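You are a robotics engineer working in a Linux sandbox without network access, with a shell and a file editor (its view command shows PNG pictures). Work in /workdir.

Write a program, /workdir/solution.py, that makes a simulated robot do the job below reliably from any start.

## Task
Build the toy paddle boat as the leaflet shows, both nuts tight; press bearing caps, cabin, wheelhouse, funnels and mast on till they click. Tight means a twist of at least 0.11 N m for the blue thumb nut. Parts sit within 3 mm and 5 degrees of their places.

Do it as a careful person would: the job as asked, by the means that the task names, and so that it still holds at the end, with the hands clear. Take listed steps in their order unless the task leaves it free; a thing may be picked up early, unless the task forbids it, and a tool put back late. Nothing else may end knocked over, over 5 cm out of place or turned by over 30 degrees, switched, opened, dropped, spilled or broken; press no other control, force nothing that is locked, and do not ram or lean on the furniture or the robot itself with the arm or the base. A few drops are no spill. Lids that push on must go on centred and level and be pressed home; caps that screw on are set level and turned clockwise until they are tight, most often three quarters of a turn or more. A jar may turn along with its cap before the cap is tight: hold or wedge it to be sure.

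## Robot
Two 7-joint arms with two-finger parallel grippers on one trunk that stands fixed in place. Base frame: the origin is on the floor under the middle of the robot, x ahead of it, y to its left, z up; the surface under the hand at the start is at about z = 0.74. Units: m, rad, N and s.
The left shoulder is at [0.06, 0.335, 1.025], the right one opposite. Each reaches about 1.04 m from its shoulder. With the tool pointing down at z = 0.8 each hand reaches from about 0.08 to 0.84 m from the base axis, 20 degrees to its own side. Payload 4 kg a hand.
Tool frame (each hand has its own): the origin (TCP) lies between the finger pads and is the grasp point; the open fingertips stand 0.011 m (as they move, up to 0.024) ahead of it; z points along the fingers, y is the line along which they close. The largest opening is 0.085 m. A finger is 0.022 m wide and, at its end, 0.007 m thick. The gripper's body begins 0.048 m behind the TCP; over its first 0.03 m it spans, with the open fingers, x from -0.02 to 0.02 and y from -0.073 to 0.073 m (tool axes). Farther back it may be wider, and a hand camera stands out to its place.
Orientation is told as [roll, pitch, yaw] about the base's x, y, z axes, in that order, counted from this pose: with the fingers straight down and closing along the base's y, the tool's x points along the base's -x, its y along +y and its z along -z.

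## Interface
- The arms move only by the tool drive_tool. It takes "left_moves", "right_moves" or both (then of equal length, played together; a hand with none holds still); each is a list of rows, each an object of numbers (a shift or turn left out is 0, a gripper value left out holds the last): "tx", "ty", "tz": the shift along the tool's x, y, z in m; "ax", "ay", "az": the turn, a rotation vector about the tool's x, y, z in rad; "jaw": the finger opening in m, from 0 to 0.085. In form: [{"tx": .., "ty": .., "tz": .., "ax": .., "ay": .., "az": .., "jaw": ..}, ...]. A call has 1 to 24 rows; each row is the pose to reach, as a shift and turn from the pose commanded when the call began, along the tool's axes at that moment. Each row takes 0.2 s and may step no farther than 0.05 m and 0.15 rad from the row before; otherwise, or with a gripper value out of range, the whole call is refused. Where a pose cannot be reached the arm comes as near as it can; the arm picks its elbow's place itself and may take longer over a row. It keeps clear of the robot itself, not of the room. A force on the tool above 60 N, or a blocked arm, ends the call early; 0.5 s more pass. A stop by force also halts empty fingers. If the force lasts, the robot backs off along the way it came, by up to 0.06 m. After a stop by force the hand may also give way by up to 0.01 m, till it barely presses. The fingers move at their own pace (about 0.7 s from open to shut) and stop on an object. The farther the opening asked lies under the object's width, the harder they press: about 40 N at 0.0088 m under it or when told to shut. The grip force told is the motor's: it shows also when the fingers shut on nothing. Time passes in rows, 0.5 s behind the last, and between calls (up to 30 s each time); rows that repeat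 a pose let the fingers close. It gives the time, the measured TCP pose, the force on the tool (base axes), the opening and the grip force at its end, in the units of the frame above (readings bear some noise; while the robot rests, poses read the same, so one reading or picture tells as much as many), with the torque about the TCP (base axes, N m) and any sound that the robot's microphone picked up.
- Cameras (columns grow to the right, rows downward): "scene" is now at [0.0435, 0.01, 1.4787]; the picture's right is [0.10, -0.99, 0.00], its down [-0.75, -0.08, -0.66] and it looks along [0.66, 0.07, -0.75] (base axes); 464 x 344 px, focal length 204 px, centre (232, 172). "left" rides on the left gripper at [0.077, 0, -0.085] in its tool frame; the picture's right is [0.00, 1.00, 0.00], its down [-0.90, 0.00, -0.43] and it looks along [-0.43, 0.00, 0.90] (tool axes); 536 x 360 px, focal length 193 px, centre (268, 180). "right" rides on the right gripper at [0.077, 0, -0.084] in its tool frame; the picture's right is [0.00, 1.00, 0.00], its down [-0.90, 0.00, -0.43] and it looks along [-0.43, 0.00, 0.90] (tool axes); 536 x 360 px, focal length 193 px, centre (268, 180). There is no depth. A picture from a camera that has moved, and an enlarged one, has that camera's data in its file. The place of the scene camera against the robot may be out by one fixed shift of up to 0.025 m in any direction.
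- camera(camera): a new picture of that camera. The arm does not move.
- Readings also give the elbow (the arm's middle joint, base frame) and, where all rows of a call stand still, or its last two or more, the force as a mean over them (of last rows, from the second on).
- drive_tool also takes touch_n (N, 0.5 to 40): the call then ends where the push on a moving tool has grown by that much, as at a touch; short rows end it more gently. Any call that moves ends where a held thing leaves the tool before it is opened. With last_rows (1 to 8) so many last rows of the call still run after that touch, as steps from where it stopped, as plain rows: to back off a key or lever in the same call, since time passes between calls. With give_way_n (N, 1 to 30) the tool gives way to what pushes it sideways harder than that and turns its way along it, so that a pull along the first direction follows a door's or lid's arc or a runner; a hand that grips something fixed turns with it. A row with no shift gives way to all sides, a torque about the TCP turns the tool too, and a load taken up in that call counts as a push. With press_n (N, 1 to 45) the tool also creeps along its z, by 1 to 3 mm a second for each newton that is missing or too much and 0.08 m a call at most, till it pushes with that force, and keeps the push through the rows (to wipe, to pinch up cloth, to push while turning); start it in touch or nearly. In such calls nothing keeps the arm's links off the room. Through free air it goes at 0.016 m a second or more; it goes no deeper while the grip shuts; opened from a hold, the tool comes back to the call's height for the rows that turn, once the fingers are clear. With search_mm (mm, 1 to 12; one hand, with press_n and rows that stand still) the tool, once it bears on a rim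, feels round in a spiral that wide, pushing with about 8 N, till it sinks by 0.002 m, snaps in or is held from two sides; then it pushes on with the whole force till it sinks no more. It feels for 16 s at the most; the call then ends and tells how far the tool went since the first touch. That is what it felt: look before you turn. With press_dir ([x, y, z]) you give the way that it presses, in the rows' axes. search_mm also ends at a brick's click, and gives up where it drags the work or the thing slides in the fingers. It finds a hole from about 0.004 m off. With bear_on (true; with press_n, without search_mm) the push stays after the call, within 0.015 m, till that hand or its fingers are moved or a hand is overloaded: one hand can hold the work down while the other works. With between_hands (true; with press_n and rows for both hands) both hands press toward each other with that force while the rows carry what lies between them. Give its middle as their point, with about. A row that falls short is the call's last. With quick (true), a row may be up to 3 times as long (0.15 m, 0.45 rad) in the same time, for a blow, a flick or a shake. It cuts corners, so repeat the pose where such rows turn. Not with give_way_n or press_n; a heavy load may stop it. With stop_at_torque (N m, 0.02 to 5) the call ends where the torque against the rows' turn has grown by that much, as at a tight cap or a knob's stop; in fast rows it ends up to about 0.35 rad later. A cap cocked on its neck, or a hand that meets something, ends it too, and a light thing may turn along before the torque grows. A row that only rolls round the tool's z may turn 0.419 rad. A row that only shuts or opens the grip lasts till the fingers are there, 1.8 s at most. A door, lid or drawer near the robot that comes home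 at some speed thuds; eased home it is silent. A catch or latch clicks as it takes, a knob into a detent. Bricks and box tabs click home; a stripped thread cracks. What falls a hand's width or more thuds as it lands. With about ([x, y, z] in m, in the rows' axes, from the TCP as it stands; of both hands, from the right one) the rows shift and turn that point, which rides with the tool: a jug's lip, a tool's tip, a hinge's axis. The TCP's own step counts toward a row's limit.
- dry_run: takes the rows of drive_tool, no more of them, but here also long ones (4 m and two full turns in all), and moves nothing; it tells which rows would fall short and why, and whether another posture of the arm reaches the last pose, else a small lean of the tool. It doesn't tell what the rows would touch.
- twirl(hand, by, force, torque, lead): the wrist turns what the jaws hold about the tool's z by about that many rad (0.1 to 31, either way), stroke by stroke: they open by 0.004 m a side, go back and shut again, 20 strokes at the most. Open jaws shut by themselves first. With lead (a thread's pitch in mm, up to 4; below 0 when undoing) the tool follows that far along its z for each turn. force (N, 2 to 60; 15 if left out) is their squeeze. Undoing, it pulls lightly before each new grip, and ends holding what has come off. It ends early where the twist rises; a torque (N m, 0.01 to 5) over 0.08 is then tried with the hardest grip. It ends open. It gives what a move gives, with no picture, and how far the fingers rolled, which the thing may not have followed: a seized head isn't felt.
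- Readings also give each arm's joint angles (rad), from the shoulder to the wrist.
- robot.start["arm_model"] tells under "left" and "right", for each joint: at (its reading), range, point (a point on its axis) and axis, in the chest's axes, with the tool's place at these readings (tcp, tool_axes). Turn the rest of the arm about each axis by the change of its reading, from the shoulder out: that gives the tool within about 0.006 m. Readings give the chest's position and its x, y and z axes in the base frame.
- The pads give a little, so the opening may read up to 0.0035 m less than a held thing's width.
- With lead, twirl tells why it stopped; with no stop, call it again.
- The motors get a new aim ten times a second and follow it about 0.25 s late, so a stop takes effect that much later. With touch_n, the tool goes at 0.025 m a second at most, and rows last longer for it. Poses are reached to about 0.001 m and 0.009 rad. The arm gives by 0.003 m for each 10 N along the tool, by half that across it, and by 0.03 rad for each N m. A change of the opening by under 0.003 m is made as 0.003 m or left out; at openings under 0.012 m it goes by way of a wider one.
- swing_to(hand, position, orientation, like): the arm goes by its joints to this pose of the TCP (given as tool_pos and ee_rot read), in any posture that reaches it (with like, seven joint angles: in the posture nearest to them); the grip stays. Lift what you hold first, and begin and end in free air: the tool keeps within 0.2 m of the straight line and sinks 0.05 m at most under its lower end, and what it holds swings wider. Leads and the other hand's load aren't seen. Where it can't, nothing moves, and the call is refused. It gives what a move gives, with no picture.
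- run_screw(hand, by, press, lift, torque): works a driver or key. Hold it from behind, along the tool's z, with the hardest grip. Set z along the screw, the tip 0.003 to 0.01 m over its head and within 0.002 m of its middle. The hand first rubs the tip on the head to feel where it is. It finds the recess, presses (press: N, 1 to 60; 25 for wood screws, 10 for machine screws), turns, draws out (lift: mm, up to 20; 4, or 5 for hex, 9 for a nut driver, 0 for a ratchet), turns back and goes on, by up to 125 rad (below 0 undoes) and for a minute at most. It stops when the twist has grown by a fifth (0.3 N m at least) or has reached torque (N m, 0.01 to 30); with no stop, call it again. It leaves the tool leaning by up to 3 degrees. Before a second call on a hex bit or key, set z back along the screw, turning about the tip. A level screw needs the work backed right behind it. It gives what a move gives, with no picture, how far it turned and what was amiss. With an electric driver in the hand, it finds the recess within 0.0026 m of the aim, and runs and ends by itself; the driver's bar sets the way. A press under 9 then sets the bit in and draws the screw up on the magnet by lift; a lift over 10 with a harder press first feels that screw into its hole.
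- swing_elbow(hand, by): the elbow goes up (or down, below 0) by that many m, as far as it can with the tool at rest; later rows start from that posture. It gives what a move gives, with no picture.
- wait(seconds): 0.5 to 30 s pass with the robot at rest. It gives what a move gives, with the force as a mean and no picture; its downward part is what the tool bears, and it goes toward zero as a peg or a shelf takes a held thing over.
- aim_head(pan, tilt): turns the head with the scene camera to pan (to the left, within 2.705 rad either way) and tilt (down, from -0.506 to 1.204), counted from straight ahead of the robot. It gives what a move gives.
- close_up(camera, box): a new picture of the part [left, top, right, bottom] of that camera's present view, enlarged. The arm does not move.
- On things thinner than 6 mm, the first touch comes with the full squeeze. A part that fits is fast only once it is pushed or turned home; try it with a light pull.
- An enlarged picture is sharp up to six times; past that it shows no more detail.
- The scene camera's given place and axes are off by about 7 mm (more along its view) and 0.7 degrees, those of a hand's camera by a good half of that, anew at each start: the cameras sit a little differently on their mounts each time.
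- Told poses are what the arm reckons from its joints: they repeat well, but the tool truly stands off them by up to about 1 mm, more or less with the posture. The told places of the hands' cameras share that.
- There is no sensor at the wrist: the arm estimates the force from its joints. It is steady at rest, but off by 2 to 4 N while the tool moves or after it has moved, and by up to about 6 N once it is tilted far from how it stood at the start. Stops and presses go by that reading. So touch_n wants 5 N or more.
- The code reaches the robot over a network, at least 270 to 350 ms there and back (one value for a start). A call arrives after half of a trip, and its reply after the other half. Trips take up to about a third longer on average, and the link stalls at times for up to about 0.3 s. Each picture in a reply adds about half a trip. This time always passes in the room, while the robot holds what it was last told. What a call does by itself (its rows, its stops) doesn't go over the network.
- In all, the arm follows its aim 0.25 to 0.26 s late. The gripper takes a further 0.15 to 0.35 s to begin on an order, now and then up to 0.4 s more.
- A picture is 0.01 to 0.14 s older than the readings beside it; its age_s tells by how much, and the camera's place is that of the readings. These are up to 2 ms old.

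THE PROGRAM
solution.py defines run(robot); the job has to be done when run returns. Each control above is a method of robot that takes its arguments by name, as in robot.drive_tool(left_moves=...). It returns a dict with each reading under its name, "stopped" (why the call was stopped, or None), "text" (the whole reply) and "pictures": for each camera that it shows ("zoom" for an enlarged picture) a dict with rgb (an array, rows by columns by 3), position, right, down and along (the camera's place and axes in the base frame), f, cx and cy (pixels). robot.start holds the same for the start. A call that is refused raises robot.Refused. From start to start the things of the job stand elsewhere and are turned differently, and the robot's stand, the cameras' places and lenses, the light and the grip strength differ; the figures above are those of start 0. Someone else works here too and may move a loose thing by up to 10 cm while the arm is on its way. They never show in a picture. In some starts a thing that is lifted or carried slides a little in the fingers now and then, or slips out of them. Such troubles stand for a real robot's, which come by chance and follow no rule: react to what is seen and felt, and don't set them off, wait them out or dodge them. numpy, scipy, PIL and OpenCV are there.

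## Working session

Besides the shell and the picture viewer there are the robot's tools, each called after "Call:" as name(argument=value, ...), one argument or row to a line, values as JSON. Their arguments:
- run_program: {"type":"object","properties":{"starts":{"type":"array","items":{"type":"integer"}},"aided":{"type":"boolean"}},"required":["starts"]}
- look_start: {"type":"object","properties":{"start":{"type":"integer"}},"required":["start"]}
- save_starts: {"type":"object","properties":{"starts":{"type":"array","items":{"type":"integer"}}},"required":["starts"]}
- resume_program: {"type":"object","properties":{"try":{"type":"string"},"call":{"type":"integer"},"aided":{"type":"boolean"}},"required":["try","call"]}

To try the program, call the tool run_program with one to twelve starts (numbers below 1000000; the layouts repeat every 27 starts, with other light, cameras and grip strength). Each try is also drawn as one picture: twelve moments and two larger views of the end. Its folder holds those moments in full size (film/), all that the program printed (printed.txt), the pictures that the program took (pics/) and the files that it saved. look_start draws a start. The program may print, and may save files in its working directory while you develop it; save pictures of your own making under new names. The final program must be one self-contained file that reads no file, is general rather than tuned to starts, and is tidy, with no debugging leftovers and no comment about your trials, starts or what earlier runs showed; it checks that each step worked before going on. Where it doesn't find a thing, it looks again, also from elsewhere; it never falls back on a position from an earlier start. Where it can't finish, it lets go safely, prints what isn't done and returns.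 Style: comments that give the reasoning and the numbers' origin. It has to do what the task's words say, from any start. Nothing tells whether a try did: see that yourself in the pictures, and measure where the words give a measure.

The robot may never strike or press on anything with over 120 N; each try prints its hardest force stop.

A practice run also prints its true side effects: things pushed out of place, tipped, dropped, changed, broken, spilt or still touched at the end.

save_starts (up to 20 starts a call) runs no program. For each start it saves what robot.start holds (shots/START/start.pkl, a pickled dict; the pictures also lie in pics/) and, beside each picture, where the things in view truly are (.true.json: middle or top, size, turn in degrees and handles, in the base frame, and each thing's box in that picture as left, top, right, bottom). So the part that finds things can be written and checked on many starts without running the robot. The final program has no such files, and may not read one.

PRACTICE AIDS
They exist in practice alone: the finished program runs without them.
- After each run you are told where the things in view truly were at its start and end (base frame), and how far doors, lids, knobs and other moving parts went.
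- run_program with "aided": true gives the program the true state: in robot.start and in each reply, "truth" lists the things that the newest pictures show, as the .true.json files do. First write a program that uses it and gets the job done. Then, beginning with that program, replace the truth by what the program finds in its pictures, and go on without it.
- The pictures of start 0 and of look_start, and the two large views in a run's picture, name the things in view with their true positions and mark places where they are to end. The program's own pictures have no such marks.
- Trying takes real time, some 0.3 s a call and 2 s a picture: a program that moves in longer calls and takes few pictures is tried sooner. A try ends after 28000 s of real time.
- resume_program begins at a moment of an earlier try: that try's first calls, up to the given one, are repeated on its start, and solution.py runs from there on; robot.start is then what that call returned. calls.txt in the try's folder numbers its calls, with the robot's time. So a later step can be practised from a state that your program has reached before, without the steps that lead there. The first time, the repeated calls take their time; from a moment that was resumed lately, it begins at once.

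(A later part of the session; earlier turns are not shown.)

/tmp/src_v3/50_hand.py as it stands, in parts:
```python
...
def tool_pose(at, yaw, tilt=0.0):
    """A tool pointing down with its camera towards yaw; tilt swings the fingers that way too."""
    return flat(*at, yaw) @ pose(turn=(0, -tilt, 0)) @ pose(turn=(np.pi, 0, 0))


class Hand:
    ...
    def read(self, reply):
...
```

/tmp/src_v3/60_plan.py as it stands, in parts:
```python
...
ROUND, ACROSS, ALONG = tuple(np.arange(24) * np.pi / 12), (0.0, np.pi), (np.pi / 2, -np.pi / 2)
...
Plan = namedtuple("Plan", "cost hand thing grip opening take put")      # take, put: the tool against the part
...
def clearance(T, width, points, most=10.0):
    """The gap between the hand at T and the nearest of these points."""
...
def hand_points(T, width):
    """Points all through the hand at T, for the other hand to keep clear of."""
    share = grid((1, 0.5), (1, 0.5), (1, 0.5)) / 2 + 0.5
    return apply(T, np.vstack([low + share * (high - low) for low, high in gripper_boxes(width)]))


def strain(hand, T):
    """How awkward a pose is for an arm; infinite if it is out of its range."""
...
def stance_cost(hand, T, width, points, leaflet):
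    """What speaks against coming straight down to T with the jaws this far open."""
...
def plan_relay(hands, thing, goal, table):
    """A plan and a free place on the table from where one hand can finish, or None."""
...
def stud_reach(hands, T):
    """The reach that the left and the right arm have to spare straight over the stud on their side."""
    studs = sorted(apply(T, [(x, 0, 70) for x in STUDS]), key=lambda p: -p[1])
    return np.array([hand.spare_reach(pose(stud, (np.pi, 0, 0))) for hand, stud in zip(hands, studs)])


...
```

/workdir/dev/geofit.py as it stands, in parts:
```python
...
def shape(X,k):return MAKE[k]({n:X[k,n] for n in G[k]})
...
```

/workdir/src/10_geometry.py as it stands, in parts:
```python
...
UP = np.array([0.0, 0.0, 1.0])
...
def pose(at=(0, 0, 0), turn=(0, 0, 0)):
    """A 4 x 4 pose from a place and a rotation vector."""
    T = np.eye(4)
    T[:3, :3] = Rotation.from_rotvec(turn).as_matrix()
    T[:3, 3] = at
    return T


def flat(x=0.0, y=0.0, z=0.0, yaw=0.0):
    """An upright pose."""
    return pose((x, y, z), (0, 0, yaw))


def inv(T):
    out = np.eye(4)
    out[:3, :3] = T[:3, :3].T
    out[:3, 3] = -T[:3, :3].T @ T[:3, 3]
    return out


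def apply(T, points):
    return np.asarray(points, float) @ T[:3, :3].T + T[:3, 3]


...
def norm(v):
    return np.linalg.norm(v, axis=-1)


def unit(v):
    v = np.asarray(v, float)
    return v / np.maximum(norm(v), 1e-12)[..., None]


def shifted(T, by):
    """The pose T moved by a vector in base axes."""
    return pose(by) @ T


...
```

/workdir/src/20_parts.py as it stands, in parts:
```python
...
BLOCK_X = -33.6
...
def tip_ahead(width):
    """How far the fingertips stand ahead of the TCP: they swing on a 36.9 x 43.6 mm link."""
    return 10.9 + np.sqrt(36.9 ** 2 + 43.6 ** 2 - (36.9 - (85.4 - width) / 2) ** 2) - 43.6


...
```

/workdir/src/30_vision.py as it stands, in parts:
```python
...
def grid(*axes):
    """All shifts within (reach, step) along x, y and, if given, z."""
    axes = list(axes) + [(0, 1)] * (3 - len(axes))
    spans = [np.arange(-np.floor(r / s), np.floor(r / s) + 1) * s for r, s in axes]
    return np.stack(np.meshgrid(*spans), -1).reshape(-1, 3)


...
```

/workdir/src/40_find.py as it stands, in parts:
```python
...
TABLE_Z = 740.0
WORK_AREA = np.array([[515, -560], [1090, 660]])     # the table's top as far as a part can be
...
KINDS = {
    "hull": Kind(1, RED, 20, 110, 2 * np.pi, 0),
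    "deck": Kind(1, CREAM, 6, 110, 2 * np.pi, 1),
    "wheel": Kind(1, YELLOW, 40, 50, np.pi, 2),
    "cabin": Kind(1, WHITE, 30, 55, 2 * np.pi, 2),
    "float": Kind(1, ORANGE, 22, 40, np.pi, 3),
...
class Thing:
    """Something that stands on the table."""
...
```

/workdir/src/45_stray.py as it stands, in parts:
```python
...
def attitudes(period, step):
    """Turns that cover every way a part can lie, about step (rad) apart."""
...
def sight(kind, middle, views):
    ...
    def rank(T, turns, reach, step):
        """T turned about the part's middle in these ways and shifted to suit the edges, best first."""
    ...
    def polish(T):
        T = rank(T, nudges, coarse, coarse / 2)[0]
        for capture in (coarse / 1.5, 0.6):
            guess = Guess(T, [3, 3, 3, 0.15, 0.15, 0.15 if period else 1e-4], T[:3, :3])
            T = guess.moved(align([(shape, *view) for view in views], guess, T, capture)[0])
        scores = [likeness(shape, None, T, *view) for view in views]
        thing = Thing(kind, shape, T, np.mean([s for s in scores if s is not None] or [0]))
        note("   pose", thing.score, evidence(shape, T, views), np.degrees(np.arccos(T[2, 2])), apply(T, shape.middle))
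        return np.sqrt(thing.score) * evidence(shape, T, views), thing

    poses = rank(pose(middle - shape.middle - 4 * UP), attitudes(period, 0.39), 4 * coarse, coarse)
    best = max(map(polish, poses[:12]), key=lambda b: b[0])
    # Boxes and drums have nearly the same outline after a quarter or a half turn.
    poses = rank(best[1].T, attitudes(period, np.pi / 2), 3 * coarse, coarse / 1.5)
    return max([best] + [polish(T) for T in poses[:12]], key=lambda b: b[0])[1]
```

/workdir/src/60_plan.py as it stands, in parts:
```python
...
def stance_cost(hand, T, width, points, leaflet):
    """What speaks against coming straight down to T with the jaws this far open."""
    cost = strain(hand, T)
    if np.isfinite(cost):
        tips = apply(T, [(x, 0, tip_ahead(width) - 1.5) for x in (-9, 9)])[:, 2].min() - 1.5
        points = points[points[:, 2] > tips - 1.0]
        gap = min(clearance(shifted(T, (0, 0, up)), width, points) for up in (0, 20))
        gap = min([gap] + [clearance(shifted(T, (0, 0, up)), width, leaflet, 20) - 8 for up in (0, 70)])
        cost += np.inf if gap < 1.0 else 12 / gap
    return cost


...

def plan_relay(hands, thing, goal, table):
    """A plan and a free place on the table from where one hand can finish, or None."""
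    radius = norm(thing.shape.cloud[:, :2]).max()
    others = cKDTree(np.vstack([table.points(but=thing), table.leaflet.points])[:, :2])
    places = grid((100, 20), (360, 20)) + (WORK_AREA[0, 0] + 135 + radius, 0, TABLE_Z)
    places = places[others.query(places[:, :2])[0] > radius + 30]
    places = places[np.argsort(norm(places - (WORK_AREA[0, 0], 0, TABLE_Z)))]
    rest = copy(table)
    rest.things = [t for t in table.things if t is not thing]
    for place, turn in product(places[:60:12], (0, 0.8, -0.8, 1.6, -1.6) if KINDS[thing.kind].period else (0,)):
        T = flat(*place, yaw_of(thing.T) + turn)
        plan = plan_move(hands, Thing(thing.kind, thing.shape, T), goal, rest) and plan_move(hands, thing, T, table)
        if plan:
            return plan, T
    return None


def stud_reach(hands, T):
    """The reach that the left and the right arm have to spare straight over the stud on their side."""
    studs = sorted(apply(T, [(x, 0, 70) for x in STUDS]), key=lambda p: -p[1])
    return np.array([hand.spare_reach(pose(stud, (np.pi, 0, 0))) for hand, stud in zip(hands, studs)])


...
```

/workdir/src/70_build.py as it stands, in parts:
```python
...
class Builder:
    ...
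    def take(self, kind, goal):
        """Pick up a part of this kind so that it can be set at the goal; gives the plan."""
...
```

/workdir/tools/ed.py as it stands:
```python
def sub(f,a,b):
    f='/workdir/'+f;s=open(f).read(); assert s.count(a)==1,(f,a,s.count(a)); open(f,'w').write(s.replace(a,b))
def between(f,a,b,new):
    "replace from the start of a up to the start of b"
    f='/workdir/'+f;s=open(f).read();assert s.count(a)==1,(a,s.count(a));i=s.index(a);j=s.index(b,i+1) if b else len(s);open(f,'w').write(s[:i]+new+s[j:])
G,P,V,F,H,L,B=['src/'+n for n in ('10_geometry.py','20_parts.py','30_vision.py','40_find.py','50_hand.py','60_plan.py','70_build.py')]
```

View /workdir/view/c.png

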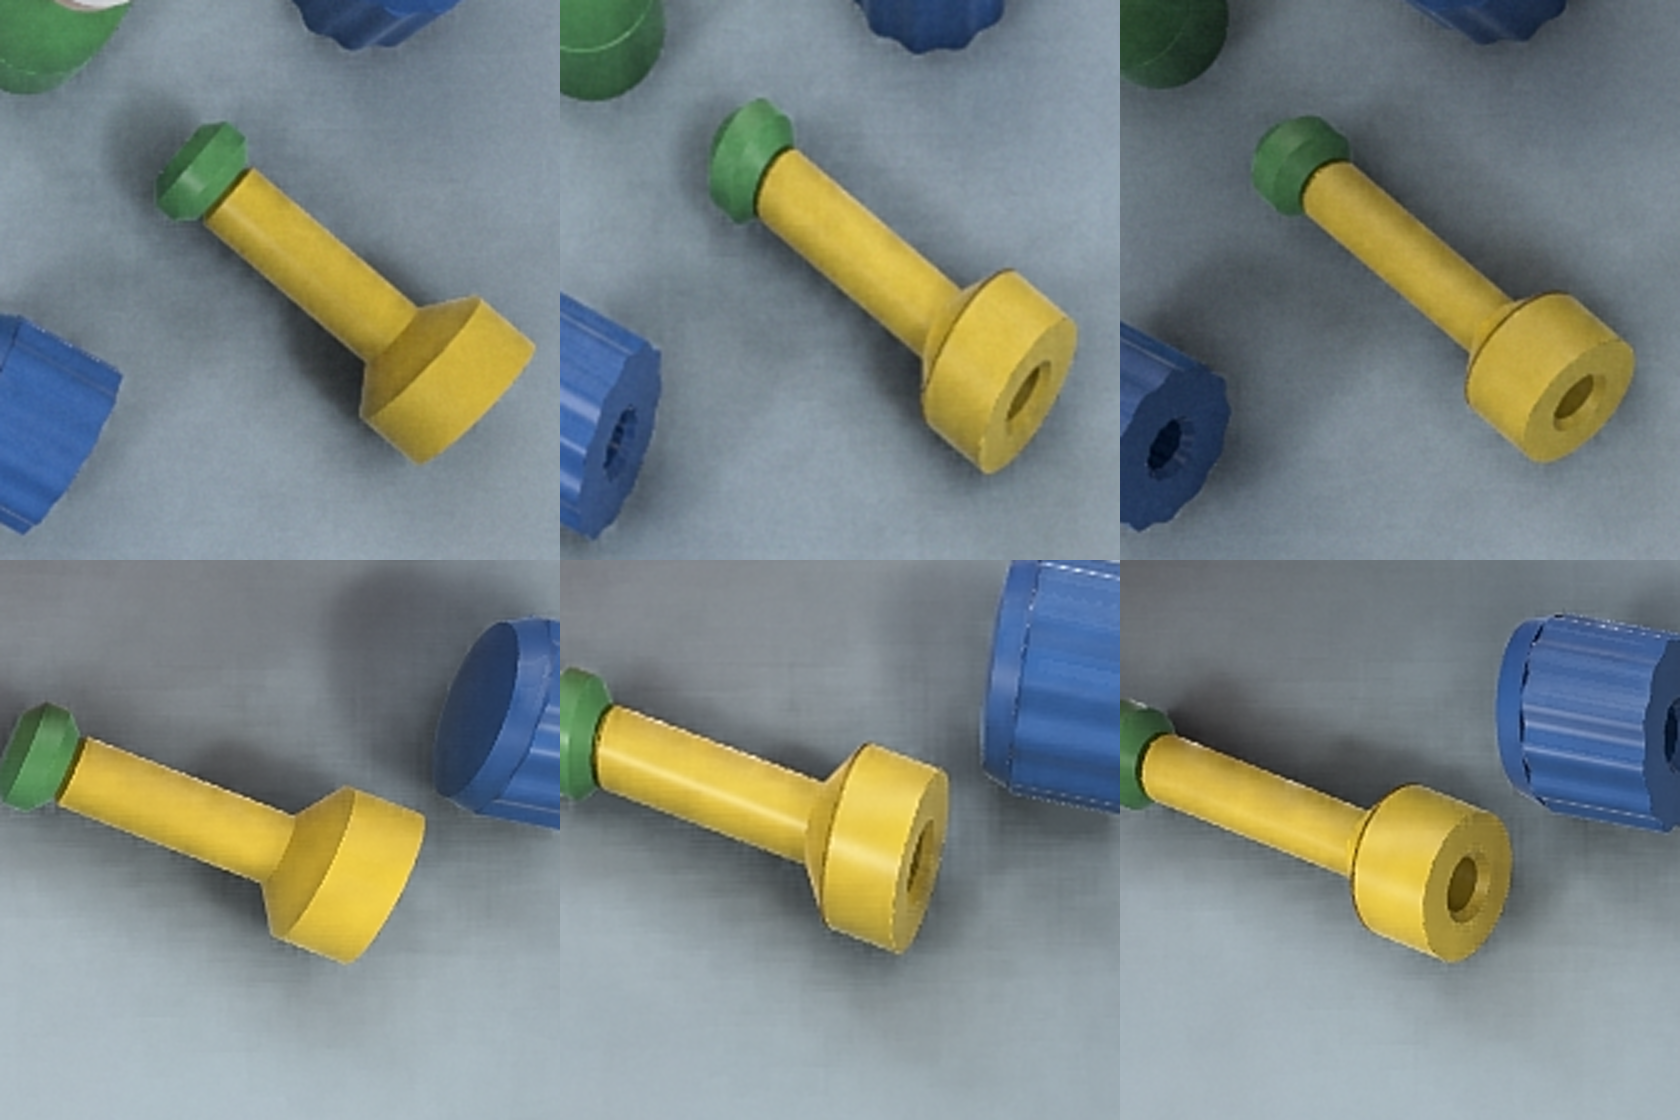

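```bash
cd /workdir && python3 - <<'E'
exec(open('/workdir/tools/ed.py').read())
S='src/45_stray.py'
between(S,"    poses = rank(pose(middle",None,'''    poses = rank(pose(middle - shape.middle - 4 * UP), attitudes(period, 0.39 if period else 0.26), 4 * coarse, coarse)
    best = max(map(polish, poses[:12 if period else 30]), key=lambda b: b[0])
    # Boxes and drums have nearly the same outline after a quarter or a half turn.
    poses = rank(best[1].T, attitudes(period, np.pi / 2), 3 * coarse, coarse / 2.5)
    return max([best] + [polish(T) for T in poses[:12]], key=lambda b: b[0])[1]
''')
sub(S,"        T = rank(T, nudges, coarse, coarse / 2)[0]","        T = rank(T, nudges, coarse * (1 if period else 2), coarse / 2.5)[0]")
E
export OMP_NUM_THREADS=1 OPENBLAS_NUM_THREADS=1; (K=weight,mast,nut,funnel,wheel timeout 560 python3 dev/tstray.py a 023_start55 023_start57 023_start54 > /tmp/a.txt 2>&1 &  K=cap,weight,mast,nut,funnel timeout 560 python3 dev/tstray.py b  023_start60 023_start62 > /tmp/b.txt 2>&1; wait); cat /tmp/a.txt /tmp/b.txt
```

```text
023_start55 weight mid [15.2 -3.5 -1.8] score 0.44 ev 176 tilt 180 [ 0.46 -0.51 -0.13] low -0.2 18s
023_start55 wheel mid [ 2.54  0.85 -1.26] score 0.65 ev 383 tilt 115 [ 0.62  0.18 -0.48] low -0.5 36s
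023_start55 nut mid [0.11 0.41 0.24] score 0.43 ev 95 tilt 90 [ 0.52  0.87 -1.37] low -1.1 12s
023_start55 funnel mid [-16.   46.   57.5] score 0.03 ev 13 tilt 103 [-26.59  56.19  55.11] low 40.8 22s
023_start55 mast mid [ 9.8 -9.2  9. ] score 0.52 ev 201 tilt 94 [20.3   3.61  7.14] low -0.8 18s
023_start57 weight mid [0.37 0.83 8.69] score 0.65 ev 167 tilt 180 [ 0.16  0.51 -0.28] low 3.7 20s
023_start57 weight mid [ 0.6  -2.7   4.35] score 0.30 ev 124 tilt 90 [-0.23 -0.78 -0.39] low -0.4 18s
023_start57 wheel mid [2.68 3.03 0.15] score 0.60 ev 300 tilt 91 [0.04 0.08 0.8 ] low 6.3 34s
023_start57 nut mid [1.16 0.4  2.72] score 0.43 ev 76 tilt 90 [1.24 0.28 1.31] low 1.6 16s
023_start57 funnel mid [ 11.17 -60.58  14.67] score 0.61 ev 121 tilt 88 [ 11.39 -68.73  12.43] low 2.4 18s
023_start57 mast mid [16.82  5.06 10.35] score 0.46 ev 167 tilt 94 [22.37 20.04  8.73] low 0.7 20s
023_start54 weight mid [ 41.26 -37.03  -6.  ] score 0.04 ev 19 tilt 83 [ 41.68 -39.39  -9.96] low -4.0 18s
023_start60 cap mid [0.38 0.54 4.19] score 0.43 ev 177 tilt 2 [ 0.51  0.55 -0.93] low 10.0 19s
023_start60 weight mid [-1.75  1.5   9.75] score 0.33 ev 149 tilt 90 [0.63 1.05 0.84] low 4.8 27s
023_start60 cap mid [ 1.02 -0.41  2.84] score 0.48 ev 173 tilt 4 [-0.14 -0.29  0.29] low -0.2 21s
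023_start60 weight mid [17.38 12.25 -2.25] score 0.07 ev -0 tilt 101 [ 8.65 21.06 15.79] low 12.3 20s
023_start60 nut mid [-0.07  0.87  1.27] score 0.46 ev 101 tilt 90 [-0.43  0.01 -0.33] low -0.0 12s
023_start60 funnel mid [-12.  10. 107.] score 0.00 ev -17 tilt 123 [-18.03  11.25 110.61] low 91.6 19s
023_start60 mast mid [-20.85  10.92   9.31] score 0.38 ev 135 tilt 93 [-32.59  21.58   5.83] low -2.3 19s
023_start62 cap mid [-13.02  -5.23   6.92] score 0.34 ev 164 tilt 91 [-1.48  0.45 -1.67] low -1.5 20s
023_start62 weight mid [0.8  0.64 8.96] score 0.65 ev 97 tilt 179 [-0.6   0.35 -1.65] low 2.2 20s
023_start62 cap mid [-8.52  7.55  4.65] score 0.28 ev 168 tilt 89 [-1.46  1.3  -4.03] low -4.1 23s
023_start62 weight mid [12.09  5.09 -1.64] score 0.37 ev 117 tilt 179 [-1.02  0.82 -0.32] low -0.4 18s
023_start62 nut mid [-0.78  1.11  4.44] score 0.56 ev 128 tilt 180 [-0.42  1.24 -0.22] low -0.2 14s
023_start62 funnel mid [-0.44  6.47  0.55] score 0.36 ev 167 tilt 180 [-0.49  6.48  0.51] low 2.5 20s
023_start62 mast mid [-21.   -28.67  43.33] score 0.53 ev 169 tilt 89 [-36.76 -21.89  42.61] low 33.2 24s
```

```bash
cd /workdir && python3 - <<'E'
exec(open('/workdir/tools/ed.py').read())
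S='src/45_stray.py'
sub(S,"    return max([best] + [polish(T) for T in poses[:12]], key=lambda b: b[0])[1]\n",'''    thing = max([best] + [polish(T) for T in poses[:12]], key=lambda b: b[0])[1]
    gap = thing.points[:, 2].min() - TABLE_Z
    if gap < 2.6:       # heights are good to some 2 mm here; the hull's floor is at 4
        thing.T = shifted(thing.T, -gap * UP)
    return thing


def upright(kind, up):
    """Whether a part stands as it did in the kit when this direction of its own points up."""
    if kind == "wheel":
        return abs(up[1]) < 0.2
    return (abs(up[2]) if kind in ("weight", "float", "ring") else up[2]) > 0.98


def standing(thing):
    """The thing in a level pose, if it stands upright on the table; else None."""
    if not upright(thing.kind, thing.T[2, :3]) or thing.points[:, 2].min() > TABLE_Z + 1:
        return None
    level = flat(yaw=np.arctan2(-thing.T[0, 1], thing.T[1, 1]))
    at = apply(thing.T, thing.shape.middle) - apply(level, thing.shape.middle)
    return Thing(thing.kind, thing.shape, shifted(level, (at[0], at[1], TABLE_Z)), thing.score)
''')
sub(L,'''        tips = apply(T, [(x, 0, tip_ahead(width) - 1.5) for x in (-9, 9)])[:, 2].min() - 1.5
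        points = points[points[:, 2] > tips - 1.0]
''','''        points = points[points[:, 2] > hand_points(T, width)[:, 2].min() - 1.0]
''')
between(L,"def plan_relay(","def stud_reach(",'''# Any way to pinch a part that lies anyhow: the axis along which the jaws close, the width there
# and the point held.
Pinch = namedtuple("Pinch", "axis width point")
PINCHES = {
    "weight": [Pinch(1, 24.0, (0, 0, 10)), Pinch(2, 20.0, (0, 0, 10))],
    "float": [Pinch(axis, width, (0, 0, 14)) for axis, width in enumerate((41.8, 35.7, 27.6))],
    "wheel": [Pinch(1, 48.4, (0, 0, 48))] + [Pinch(0, 53.8, (0, y, 26.6)) for y in (-22, 22)],
    "cap": [Pinch(axis, width, (0, 0, 6)) for axis, width in enumerate((29.8, 11.8, 11.8))],
    "deck": [Pinch(0, 61.9, (BLOCK_X, 0, 9)), Pinch(1, 45.9, (BLOCK_X, 0, 9))],
    "nut": [Pinch(1, 21.6, (0, 0, 9)), Pinch(2, 18.0, (0, 0, 9))],
    "purple sailor": [Pinch(1, 17.4, (0, 0, 13)), Pinch(2, 35.5, (0, 0, 17.7))],
    "green sailor": [Pinch(1, 17.4, (0, 0, 13)), Pinch(2, 35.5, (0, 0, 17.7))],
    "ring": [Pinch(1, 34.0, (0, 0, 5)), Pinch(2, 9.9, (0, 0, 5))],
    "cabin": [Pinch(0, 67.9, (0, 0, 20)), Pinch(1, 51.9, (0, 0, 20))],
    "wheelhouse": [Pinch(0, 31.9, (1, 0, 24)), Pinch(1, 37.9, (1, 0, 24))],
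    "funnel": [Pinch(1, 18.8, (0, 0, 15)), Pinch(1, 20.8, (0, 0, 33)), Pinch(2, 37.9, (0, 0, 19))],
    "mast": [Pinch(1, 7.7, (0, 0, 25.5)), Pinch(1, 18.2, (0, 0, 6))],
}
# Close to the table the camera stops the tool at a tilt of -0.57 and the wrist at 1.25. That
# is just enough to turn a part by a quarter between taking it and setting it down.
STEEP_TILTS = (0.0, 0.3, -0.3, 0.6, -0.45, 1.12, 1.25, -0.55, 1.02)


def spun_level(thing):
    """A round part's pose, spun about its axis so that its x lies level; the wheel's z ends up."""
    shape, up = thing.shape, thing.T[2, :3]
    if thing.kind == "wheel":
        return thing.T @ pose(shape.middle, (0, np.arctan2(up[0], up[2]), 0)) @ pose(-shape.middle)
    return thing.T if KINDS[thing.kind].period else thing.T @ flat(yaw=np.arctan2(-up[0], up[1]))


def pinch_holds(thing):
    """Each way to hold a part and to rest it after: pinch, tool in the part's frame, side up, tilt then."""
    up, cloud = thing.T[2, :3], thing.shape.cloud
    for pinch in PINCHES[thing.kind]:
        spins = ACROSS if KINDS[thing.kind].period or pinch.axis == 2 else ROUND
        for spin, tilt, (deep, ahead) in product(spins, STEEP_TILTS, ((7, 0), (2, 0), (5, 6), (5, -6))):
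            y = np.eye(3)[2] * np.cos(spin) if pinch.axis == 2 else flat(yaw=spin)[:3, pinch.axis]
            if abs(y @ up) > 0.5:
                continue
            z = unit((y @ up) * y - up)
            hold = pose(pinch.point)
            hold[:3, :3] = np.column_stack([np.cross(y, z), y, z])
            hold = hold @ pose(turn=(0, tilt, 0)) @ pose((ahead, 0, deep - tip_ahead(pinch.width)))
            side = np.eye(3)[0 if pinch.axis == 2 else 2]
            for rest in (side, -side, np.cross(y, side), np.cross(side, y)):
                rest_tilt = np.arctan2(hold[:3, 0] @ rest, -hold[:3, 2] @ rest)
                if not min(STEEP_TILTS) - 0.04 < rest_tilt < max(STEEP_TILTS) + 0.04:
                    continue
                T = hold
                for normal, floor in ((up, TABLE_Z - thing.at[2]), (rest, (cloud @ rest).min())):
                    lack = floor + 1.2 - (hand_points(T, pinch.width) @ normal).min()
                    T = shifted(T, max(lack, 0) * unit(normal - (normal @ y) * y))
                x, _, z = apply(inv(T), pinch.point)
                bite = min(tip_ahead(pinch.width) - z, 11 - abs(x))     # how far the pads cover the point
                if bite > (-2.5 if thing.kind == "cap" else 1.5):       # the cap's flat ends hold at a corner
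                    yield pinch, T, rest, rest_tilt, bite


def plan_rescues(hands, thing, table):
    """Plans, best first, to bring a part to a free place and nearer to upright; each with its pose there."""
    thing.T = spun_level(thing)
    shape, leaflet = thing.shape, table.leaflet.points
    others = table.points(but=thing)
    around = np.vstack([others[norm(others - thing.at) < 300], thing.points])
    takes = []
    for pinch, hold, rest, rest_tilt, bite in pinch_holds(thing):
        # Each quarter turn that is still to do costs more than any awkward pose.
        base = 0 if upright(thing.kind, rest) else 40 if rest[2] > -0.5 else 80
        for hand, (room, penalty) in product(hands, ((12, 0), (6, 3))):
            cost = stance_cost(hand, thing.T @ hold, pinch.width + room, around, leaflet)
            if np.isfinite(cost):
                cost += base + penalty + max(0, 6 - bite) + 2 * abs(rest_tilt) + 3 * norm((thing.T @ hold)[:2, 2])
                takes.append((cost, hand, pinch, room, hold, rest, rest_tilt))
    # Free places near the robot's middle, where both hands reach, but a roll away from the edge.
    radius = norm(shape.cloud - shape.middle).max()
    places = grid((130, 20), (440, 20)) + (WORK_AREA[0, 0] + 175 + radius / 2, 40, 0)
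    room = cKDTree(np.vstack([others, leaflet])[:, :2]).query(places[:, :2])[0] - radius
    price = norm(places - (WORK_AREA[0, 0], 0, 0)) / 60 + 150 / np.clip(room, 1, 70)
    order = np.argsort(price)[:80:4]
    for cost, hand, pinch, extra, hold, rest, rest_tilt in sorted(takes, key=lambda take: take[0])[:60:2]:
        best = (np.inf, None)
        for yaw in ROUND:
            R = tool_pose((0, 0, 0), yaw, rest_tilt) @ inv(hold)
            R = shifted(R, (*-apply(R, shape.middle)[:2], TABLE_Z - apply(R, shape.cloud)[:, 2].min()))
            for k in order:
                T = shifted(R, places[k])
                total = price[k] + strain(hand, T @ hold)
                if not upright(thing.kind, rest):       # it should lie so that the next turn is easy
                    top = np.arctan2(*T[1::-1, 1 if thing.kind == "wheel" else 2])
                    total += min(strain(each, tool_pose(T[:3, 3], top + turn, tilt))
                                 for each in hands for turn, tilt in ((0, -0.45), (np.pi, 1.12)))
                if total < best[0] and clearance(T, None, others) > 8:
                    total += stance_cost(hand, T @ hold, pinch.width + 20, others, leaflet)
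                    best = min(best, (total, T), key=lambda b: b[0])
        if best[1] is not None:
            yield Plan(cost + best[0], hand, thing, pinch, pinch.width + extra, hold, hold), best[1]


''')
sub(L,"                if total < best[0] and clearance(T, None, others) > 8:","                if total < best[0] and nearest(apply(T, shape.cloud[::9])[:, :2])[0].min() > 12:")
sub(L,"    room = cKDTree(np.vstack([others, leaflet])[:, :2]).query(places[:, :2])[0] - radius\n","    nearest = cKDTree(np.vstack([others, leaflet])[:, :2]).query\n    room = nearest(places[:, :2])[0] - min(radius, 55)\n")
E
sed -n 1,40p dev/tplan.py; python3 - <<'E'
import pickle,numpy as np
s=pickle.load(open('/workdir/shots/0/start.pkl','rb'));m=s['arm_model']['left']
for k,v in m.items(): print(k,np.round(v,3).tolist())
C=pickle.load(open('/workdir/runs/022_start27/calls.pkl','rb'))
for n,kw,r in C[:200:12]: print(n,r.get('left_joint angles'),r.get('left_ee_rot'),r.get('left_tool_pos'))
E
```

```text
exec(open('/workdir/dev/off.py').read())
def note(*a):pass
class R: pass
r=R();r.start=pickle.load(open('/workdir/shots/0/start.pkl','rb'))
hands=[Hand(r,'left'),Hand(r,'right')]
print([hands[0].spare_reach(pose((60+d,335,810),(np.pi,0,0))) for d in (660,700,730)])
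for run in SURVEYS:
    o,oth=truths(run);P=pics(run)
    tb=Table(flat(930,50,740,0));tb.things=[Thing(k,SHAPES[k],T) for k,T in o]
    b=Builder.__new__(Builder);b.hands=hands;b.table=tb;b.fitted=[('hull',np.eye(4))]
    t=time.time();berth=plan_berth(hands,b.boat,tb)
    p=plan_move(hands,b.boat,berth,tb)
    print(run,b.boat.at[:2],round(yaw_of(b.boat.T),2),stud_reach(hands,b.boat.T),'->',berth[:2,3],round(yaw_of(berth),2),stud_reach(hands,berth),p and (p.hand.side,round(p.cost,1)),round(time.time()-t,1))
    if stud_reach(hands,b.boat.T).min()<35:b.boat.T=berth
    out=[]
    for st in STEPS:
        pl=[plan_move(hands,t,b.boat.T@b.place_of(st),tb) for t in tb.of_kind(st.kind)]
        p=min(filter(None,pl),key=lambda p:p.cost,default=None)
        out.append('%s:%s'%(st.kind[:5],'-' if not pl else 'NONE' if not p else '%s%.0f/%.1f'%(p.hand.side[0],p.cost,norm(p.take[:2,2]))))
        if pl: tb.things.remove(p.thing if p else tb.of_kind(st.kind)[0])
        b.fitted.append((st.kind,b.place_of(st)));b.boat.shape=Shape().add(b.boat.shape).add(SHAPES[st.kind],b.place_of(st))
    print('    ',' '.join(out),round(time.time()-t,1))
at [-0.086, 0.563, -0.71, 1.428, 0.372, 1.284, 2.49]
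range [[-3.054, 3.054], [-2.199, 2.199], [-3.054, 3.054], [0.035, 2.531], [-3.054, 3.054], [-2.042, 2.042], [-3.054, 3.054]]
point [[0.06, 0.33, -0.128], [0.06, 0.335, 0.0], [0.171, 0.351, 0.178], [0.28, 0.356, 0.358], [0.436, 0.23, 0.302], [0.517, 0.168, 0.272], [0.517, 0.168, 0.105]]
axis [[0.0, 0.0, -1.0], [-0.086, 0.996, 0.0], [0.532, 0.046, 0.846], [0.484, 0.803, -0.348], [0.764, -0.581, -0.28], [0.606, 0.796, 0.001], [0.003, -0.001, -1.0]]Traceback (most recent call last):
  File "<stdin>", line 3, in <module>
    return _wrapfunc(a, 'round', decimals=decimals, out=out)
    return _wrapit(obj, method, *args, **kwds)
    result = getattr(arr, method)(*args, **kwds)
numpy._core._exceptions._UFuncOutputCastingError: Cannot cast ufunc 'multiply' output from dtype('float64') to dtype('bool') with casting rule 'same_kind'
```

```bash
cd /workdir && python3 - <<'E'
import pickle,numpy as np
s=pickle.load(open('/workdir/shots/0/start.pkl','rb'));m=s['arm_model']['left']
for k,v in list(m.items())[4:]: print(k,v)
C=pickle.load(open('/workdir/runs/022_start27/calls.pkl','rb'))
for n,kw,r in C[:400:14]: print(n,r.get('left_joint angles'),r.get('left_ee_rot'),r.get('left_tool_pos'),r.get('left_elbow'))
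E
```

```text
slides [False, False, False, False, False, False, False]
tcp [0.5176, 0.1675, -0.0374]
tool_axes [[-1.0, -0.0002, -0.0033], [-0.0002, 1.0, -0.0009], [0.0033, -0.0009, -1.0]]
drive_tool [0.134, 0.454, -0.052, 1.436, 0.147, 0.789, 0.154] [-0.203, 0.431, 2.688] [0.6766, 0.2484, 1.0294] [0.2428, 0.3108, 1.4032]
close_up None None None None
close_up None None None None
drive_tool [0.279, 1.108, -0.243, 0.866, 0.232, 1.189, 0.812] [0.0, 0.002, 1.852] [0.6792, 0.0905, 0.7881] [0.4229, 0.231, 1.214]
drive_tool [0.682, 0.965, 0.309, 1.009, -0.14, 1.124, -1.007] [-0.002, 0.145, -2.59] [0.638, 0.019, 0.8421] [0.333, 0.1159, 1.2631]
close_up None None None None
drive_tool [0.51, 1.066, 0.086, 0.972, -0.091, 1.107, -0.452] [0.005, -0.002, -3.117] [0.6363, 0.0309, 0.7771] [0.3839, 0.1551, 1.228]
drive_tool [0.304, 0.963, -0.229, 1.002, 0.204, 1.196, 0.773] [-0.002, -0.003, 1.857] [0.643, 0.0842, 0.8423] [0.391, 0.232, 1.2658]
drive_tool [-0.086, 0.96, -0.265, 1.164, 0.248, 1.049, 1.206] [0.001, 0.002, 1.742] [0.6682, 0.3051, 0.802] [0.4019, 0.365, 1.2671]
close_up None None None None
drive_tool [0.288, 0.899, 0.12, 1.131, -0.103, 1.121, -0.452] [-0.002, -0.002, -2.859] [0.654, 0.1885, 0.8383] [0.378, 0.2421, 1.2859]
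drive_tool [0.284, 0.888, 0.117, 1.127, -0.103, 1.133, -0.45] [0.002, -0.004, -2.859] [0.6534, 0.1886, 0.846] [0.3751, 0.2429, 1.2899]
drive_tool [-0.033, 0.85, 0.143, 1.246, -0.119, 1.051, -0.251] [-0.003, 0.004, -2.705] [0.646, 0.3918, 0.8363] [0.376, 0.3461, 1.302]
close_up None None None None
drive_tool [0.365, 0.749, 0.103, 1.454, -0.084, 0.934, -0.522] [0.002, 0.011, -2.861] [0.5783, 0.1661, 0.8376] [0.3297, 0.233, 1.3319]
drive_tool [0.367, 0.796, 0.101, 1.489, -0.091, 0.845, -0.525] [0.005, 0.017, -2.852] [0.5786, 0.1662, 0.8044] [0.3431, 0.2268, 1.319]
close_up None None None None
close_up None None None None
drive_tool [-0.178, 0.349, 0.075, 1.555, -0.056, 1.143, 0.271] [0.0, 0.099, 3.14] [0.5207, 0.4302, 1.0095] [0.2011, 0.361, 1.4201]
drive_tool [-0.288, 0.855, -0.599, 1.852, -0.314, 0.164, 1.281] [-0.011, 0.609, 2.112] [0.5953, 0.1338, 0.8071] [0.361, 0.426, 1.3028]
close_up None None None None
drive_tool [0.433, 1.119, -0.183, 1.012, 0.059, 0.586, 0.269] [-0.002, 0.448, 2.353] [0.7163, -0.0795, 0.768] [0.4048, 0.176, 1.2091]
close_up None None None None
close_up None None None None
drive_tool [0.553, 0.925, 0.461, 1.169, -0.401, 1.131, -1.876] [0.002, 0.001, -1.351] [0.6329, 0.1282, 0.8307] [0.351, 0.157, 1.2761]
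drive_tool [0.061, 0.967, -0.447, 1.112, 0.14, 0.951, 0.927] [0.003, 0.297, 1.847] [0.6773, 0.0838, 0.8417] [0.405, 0.315, 1.2659]
close_up None None None None
drive_tool [-0.274, 0.347, -0.056, 1.564, -0.005, 1.129, 0.222] [0.002, 0.105, -3.138] [0.5196, 0.4303, 1.0082] [0.1959, 0.3742, 1.4199]
close_up None None None None
```

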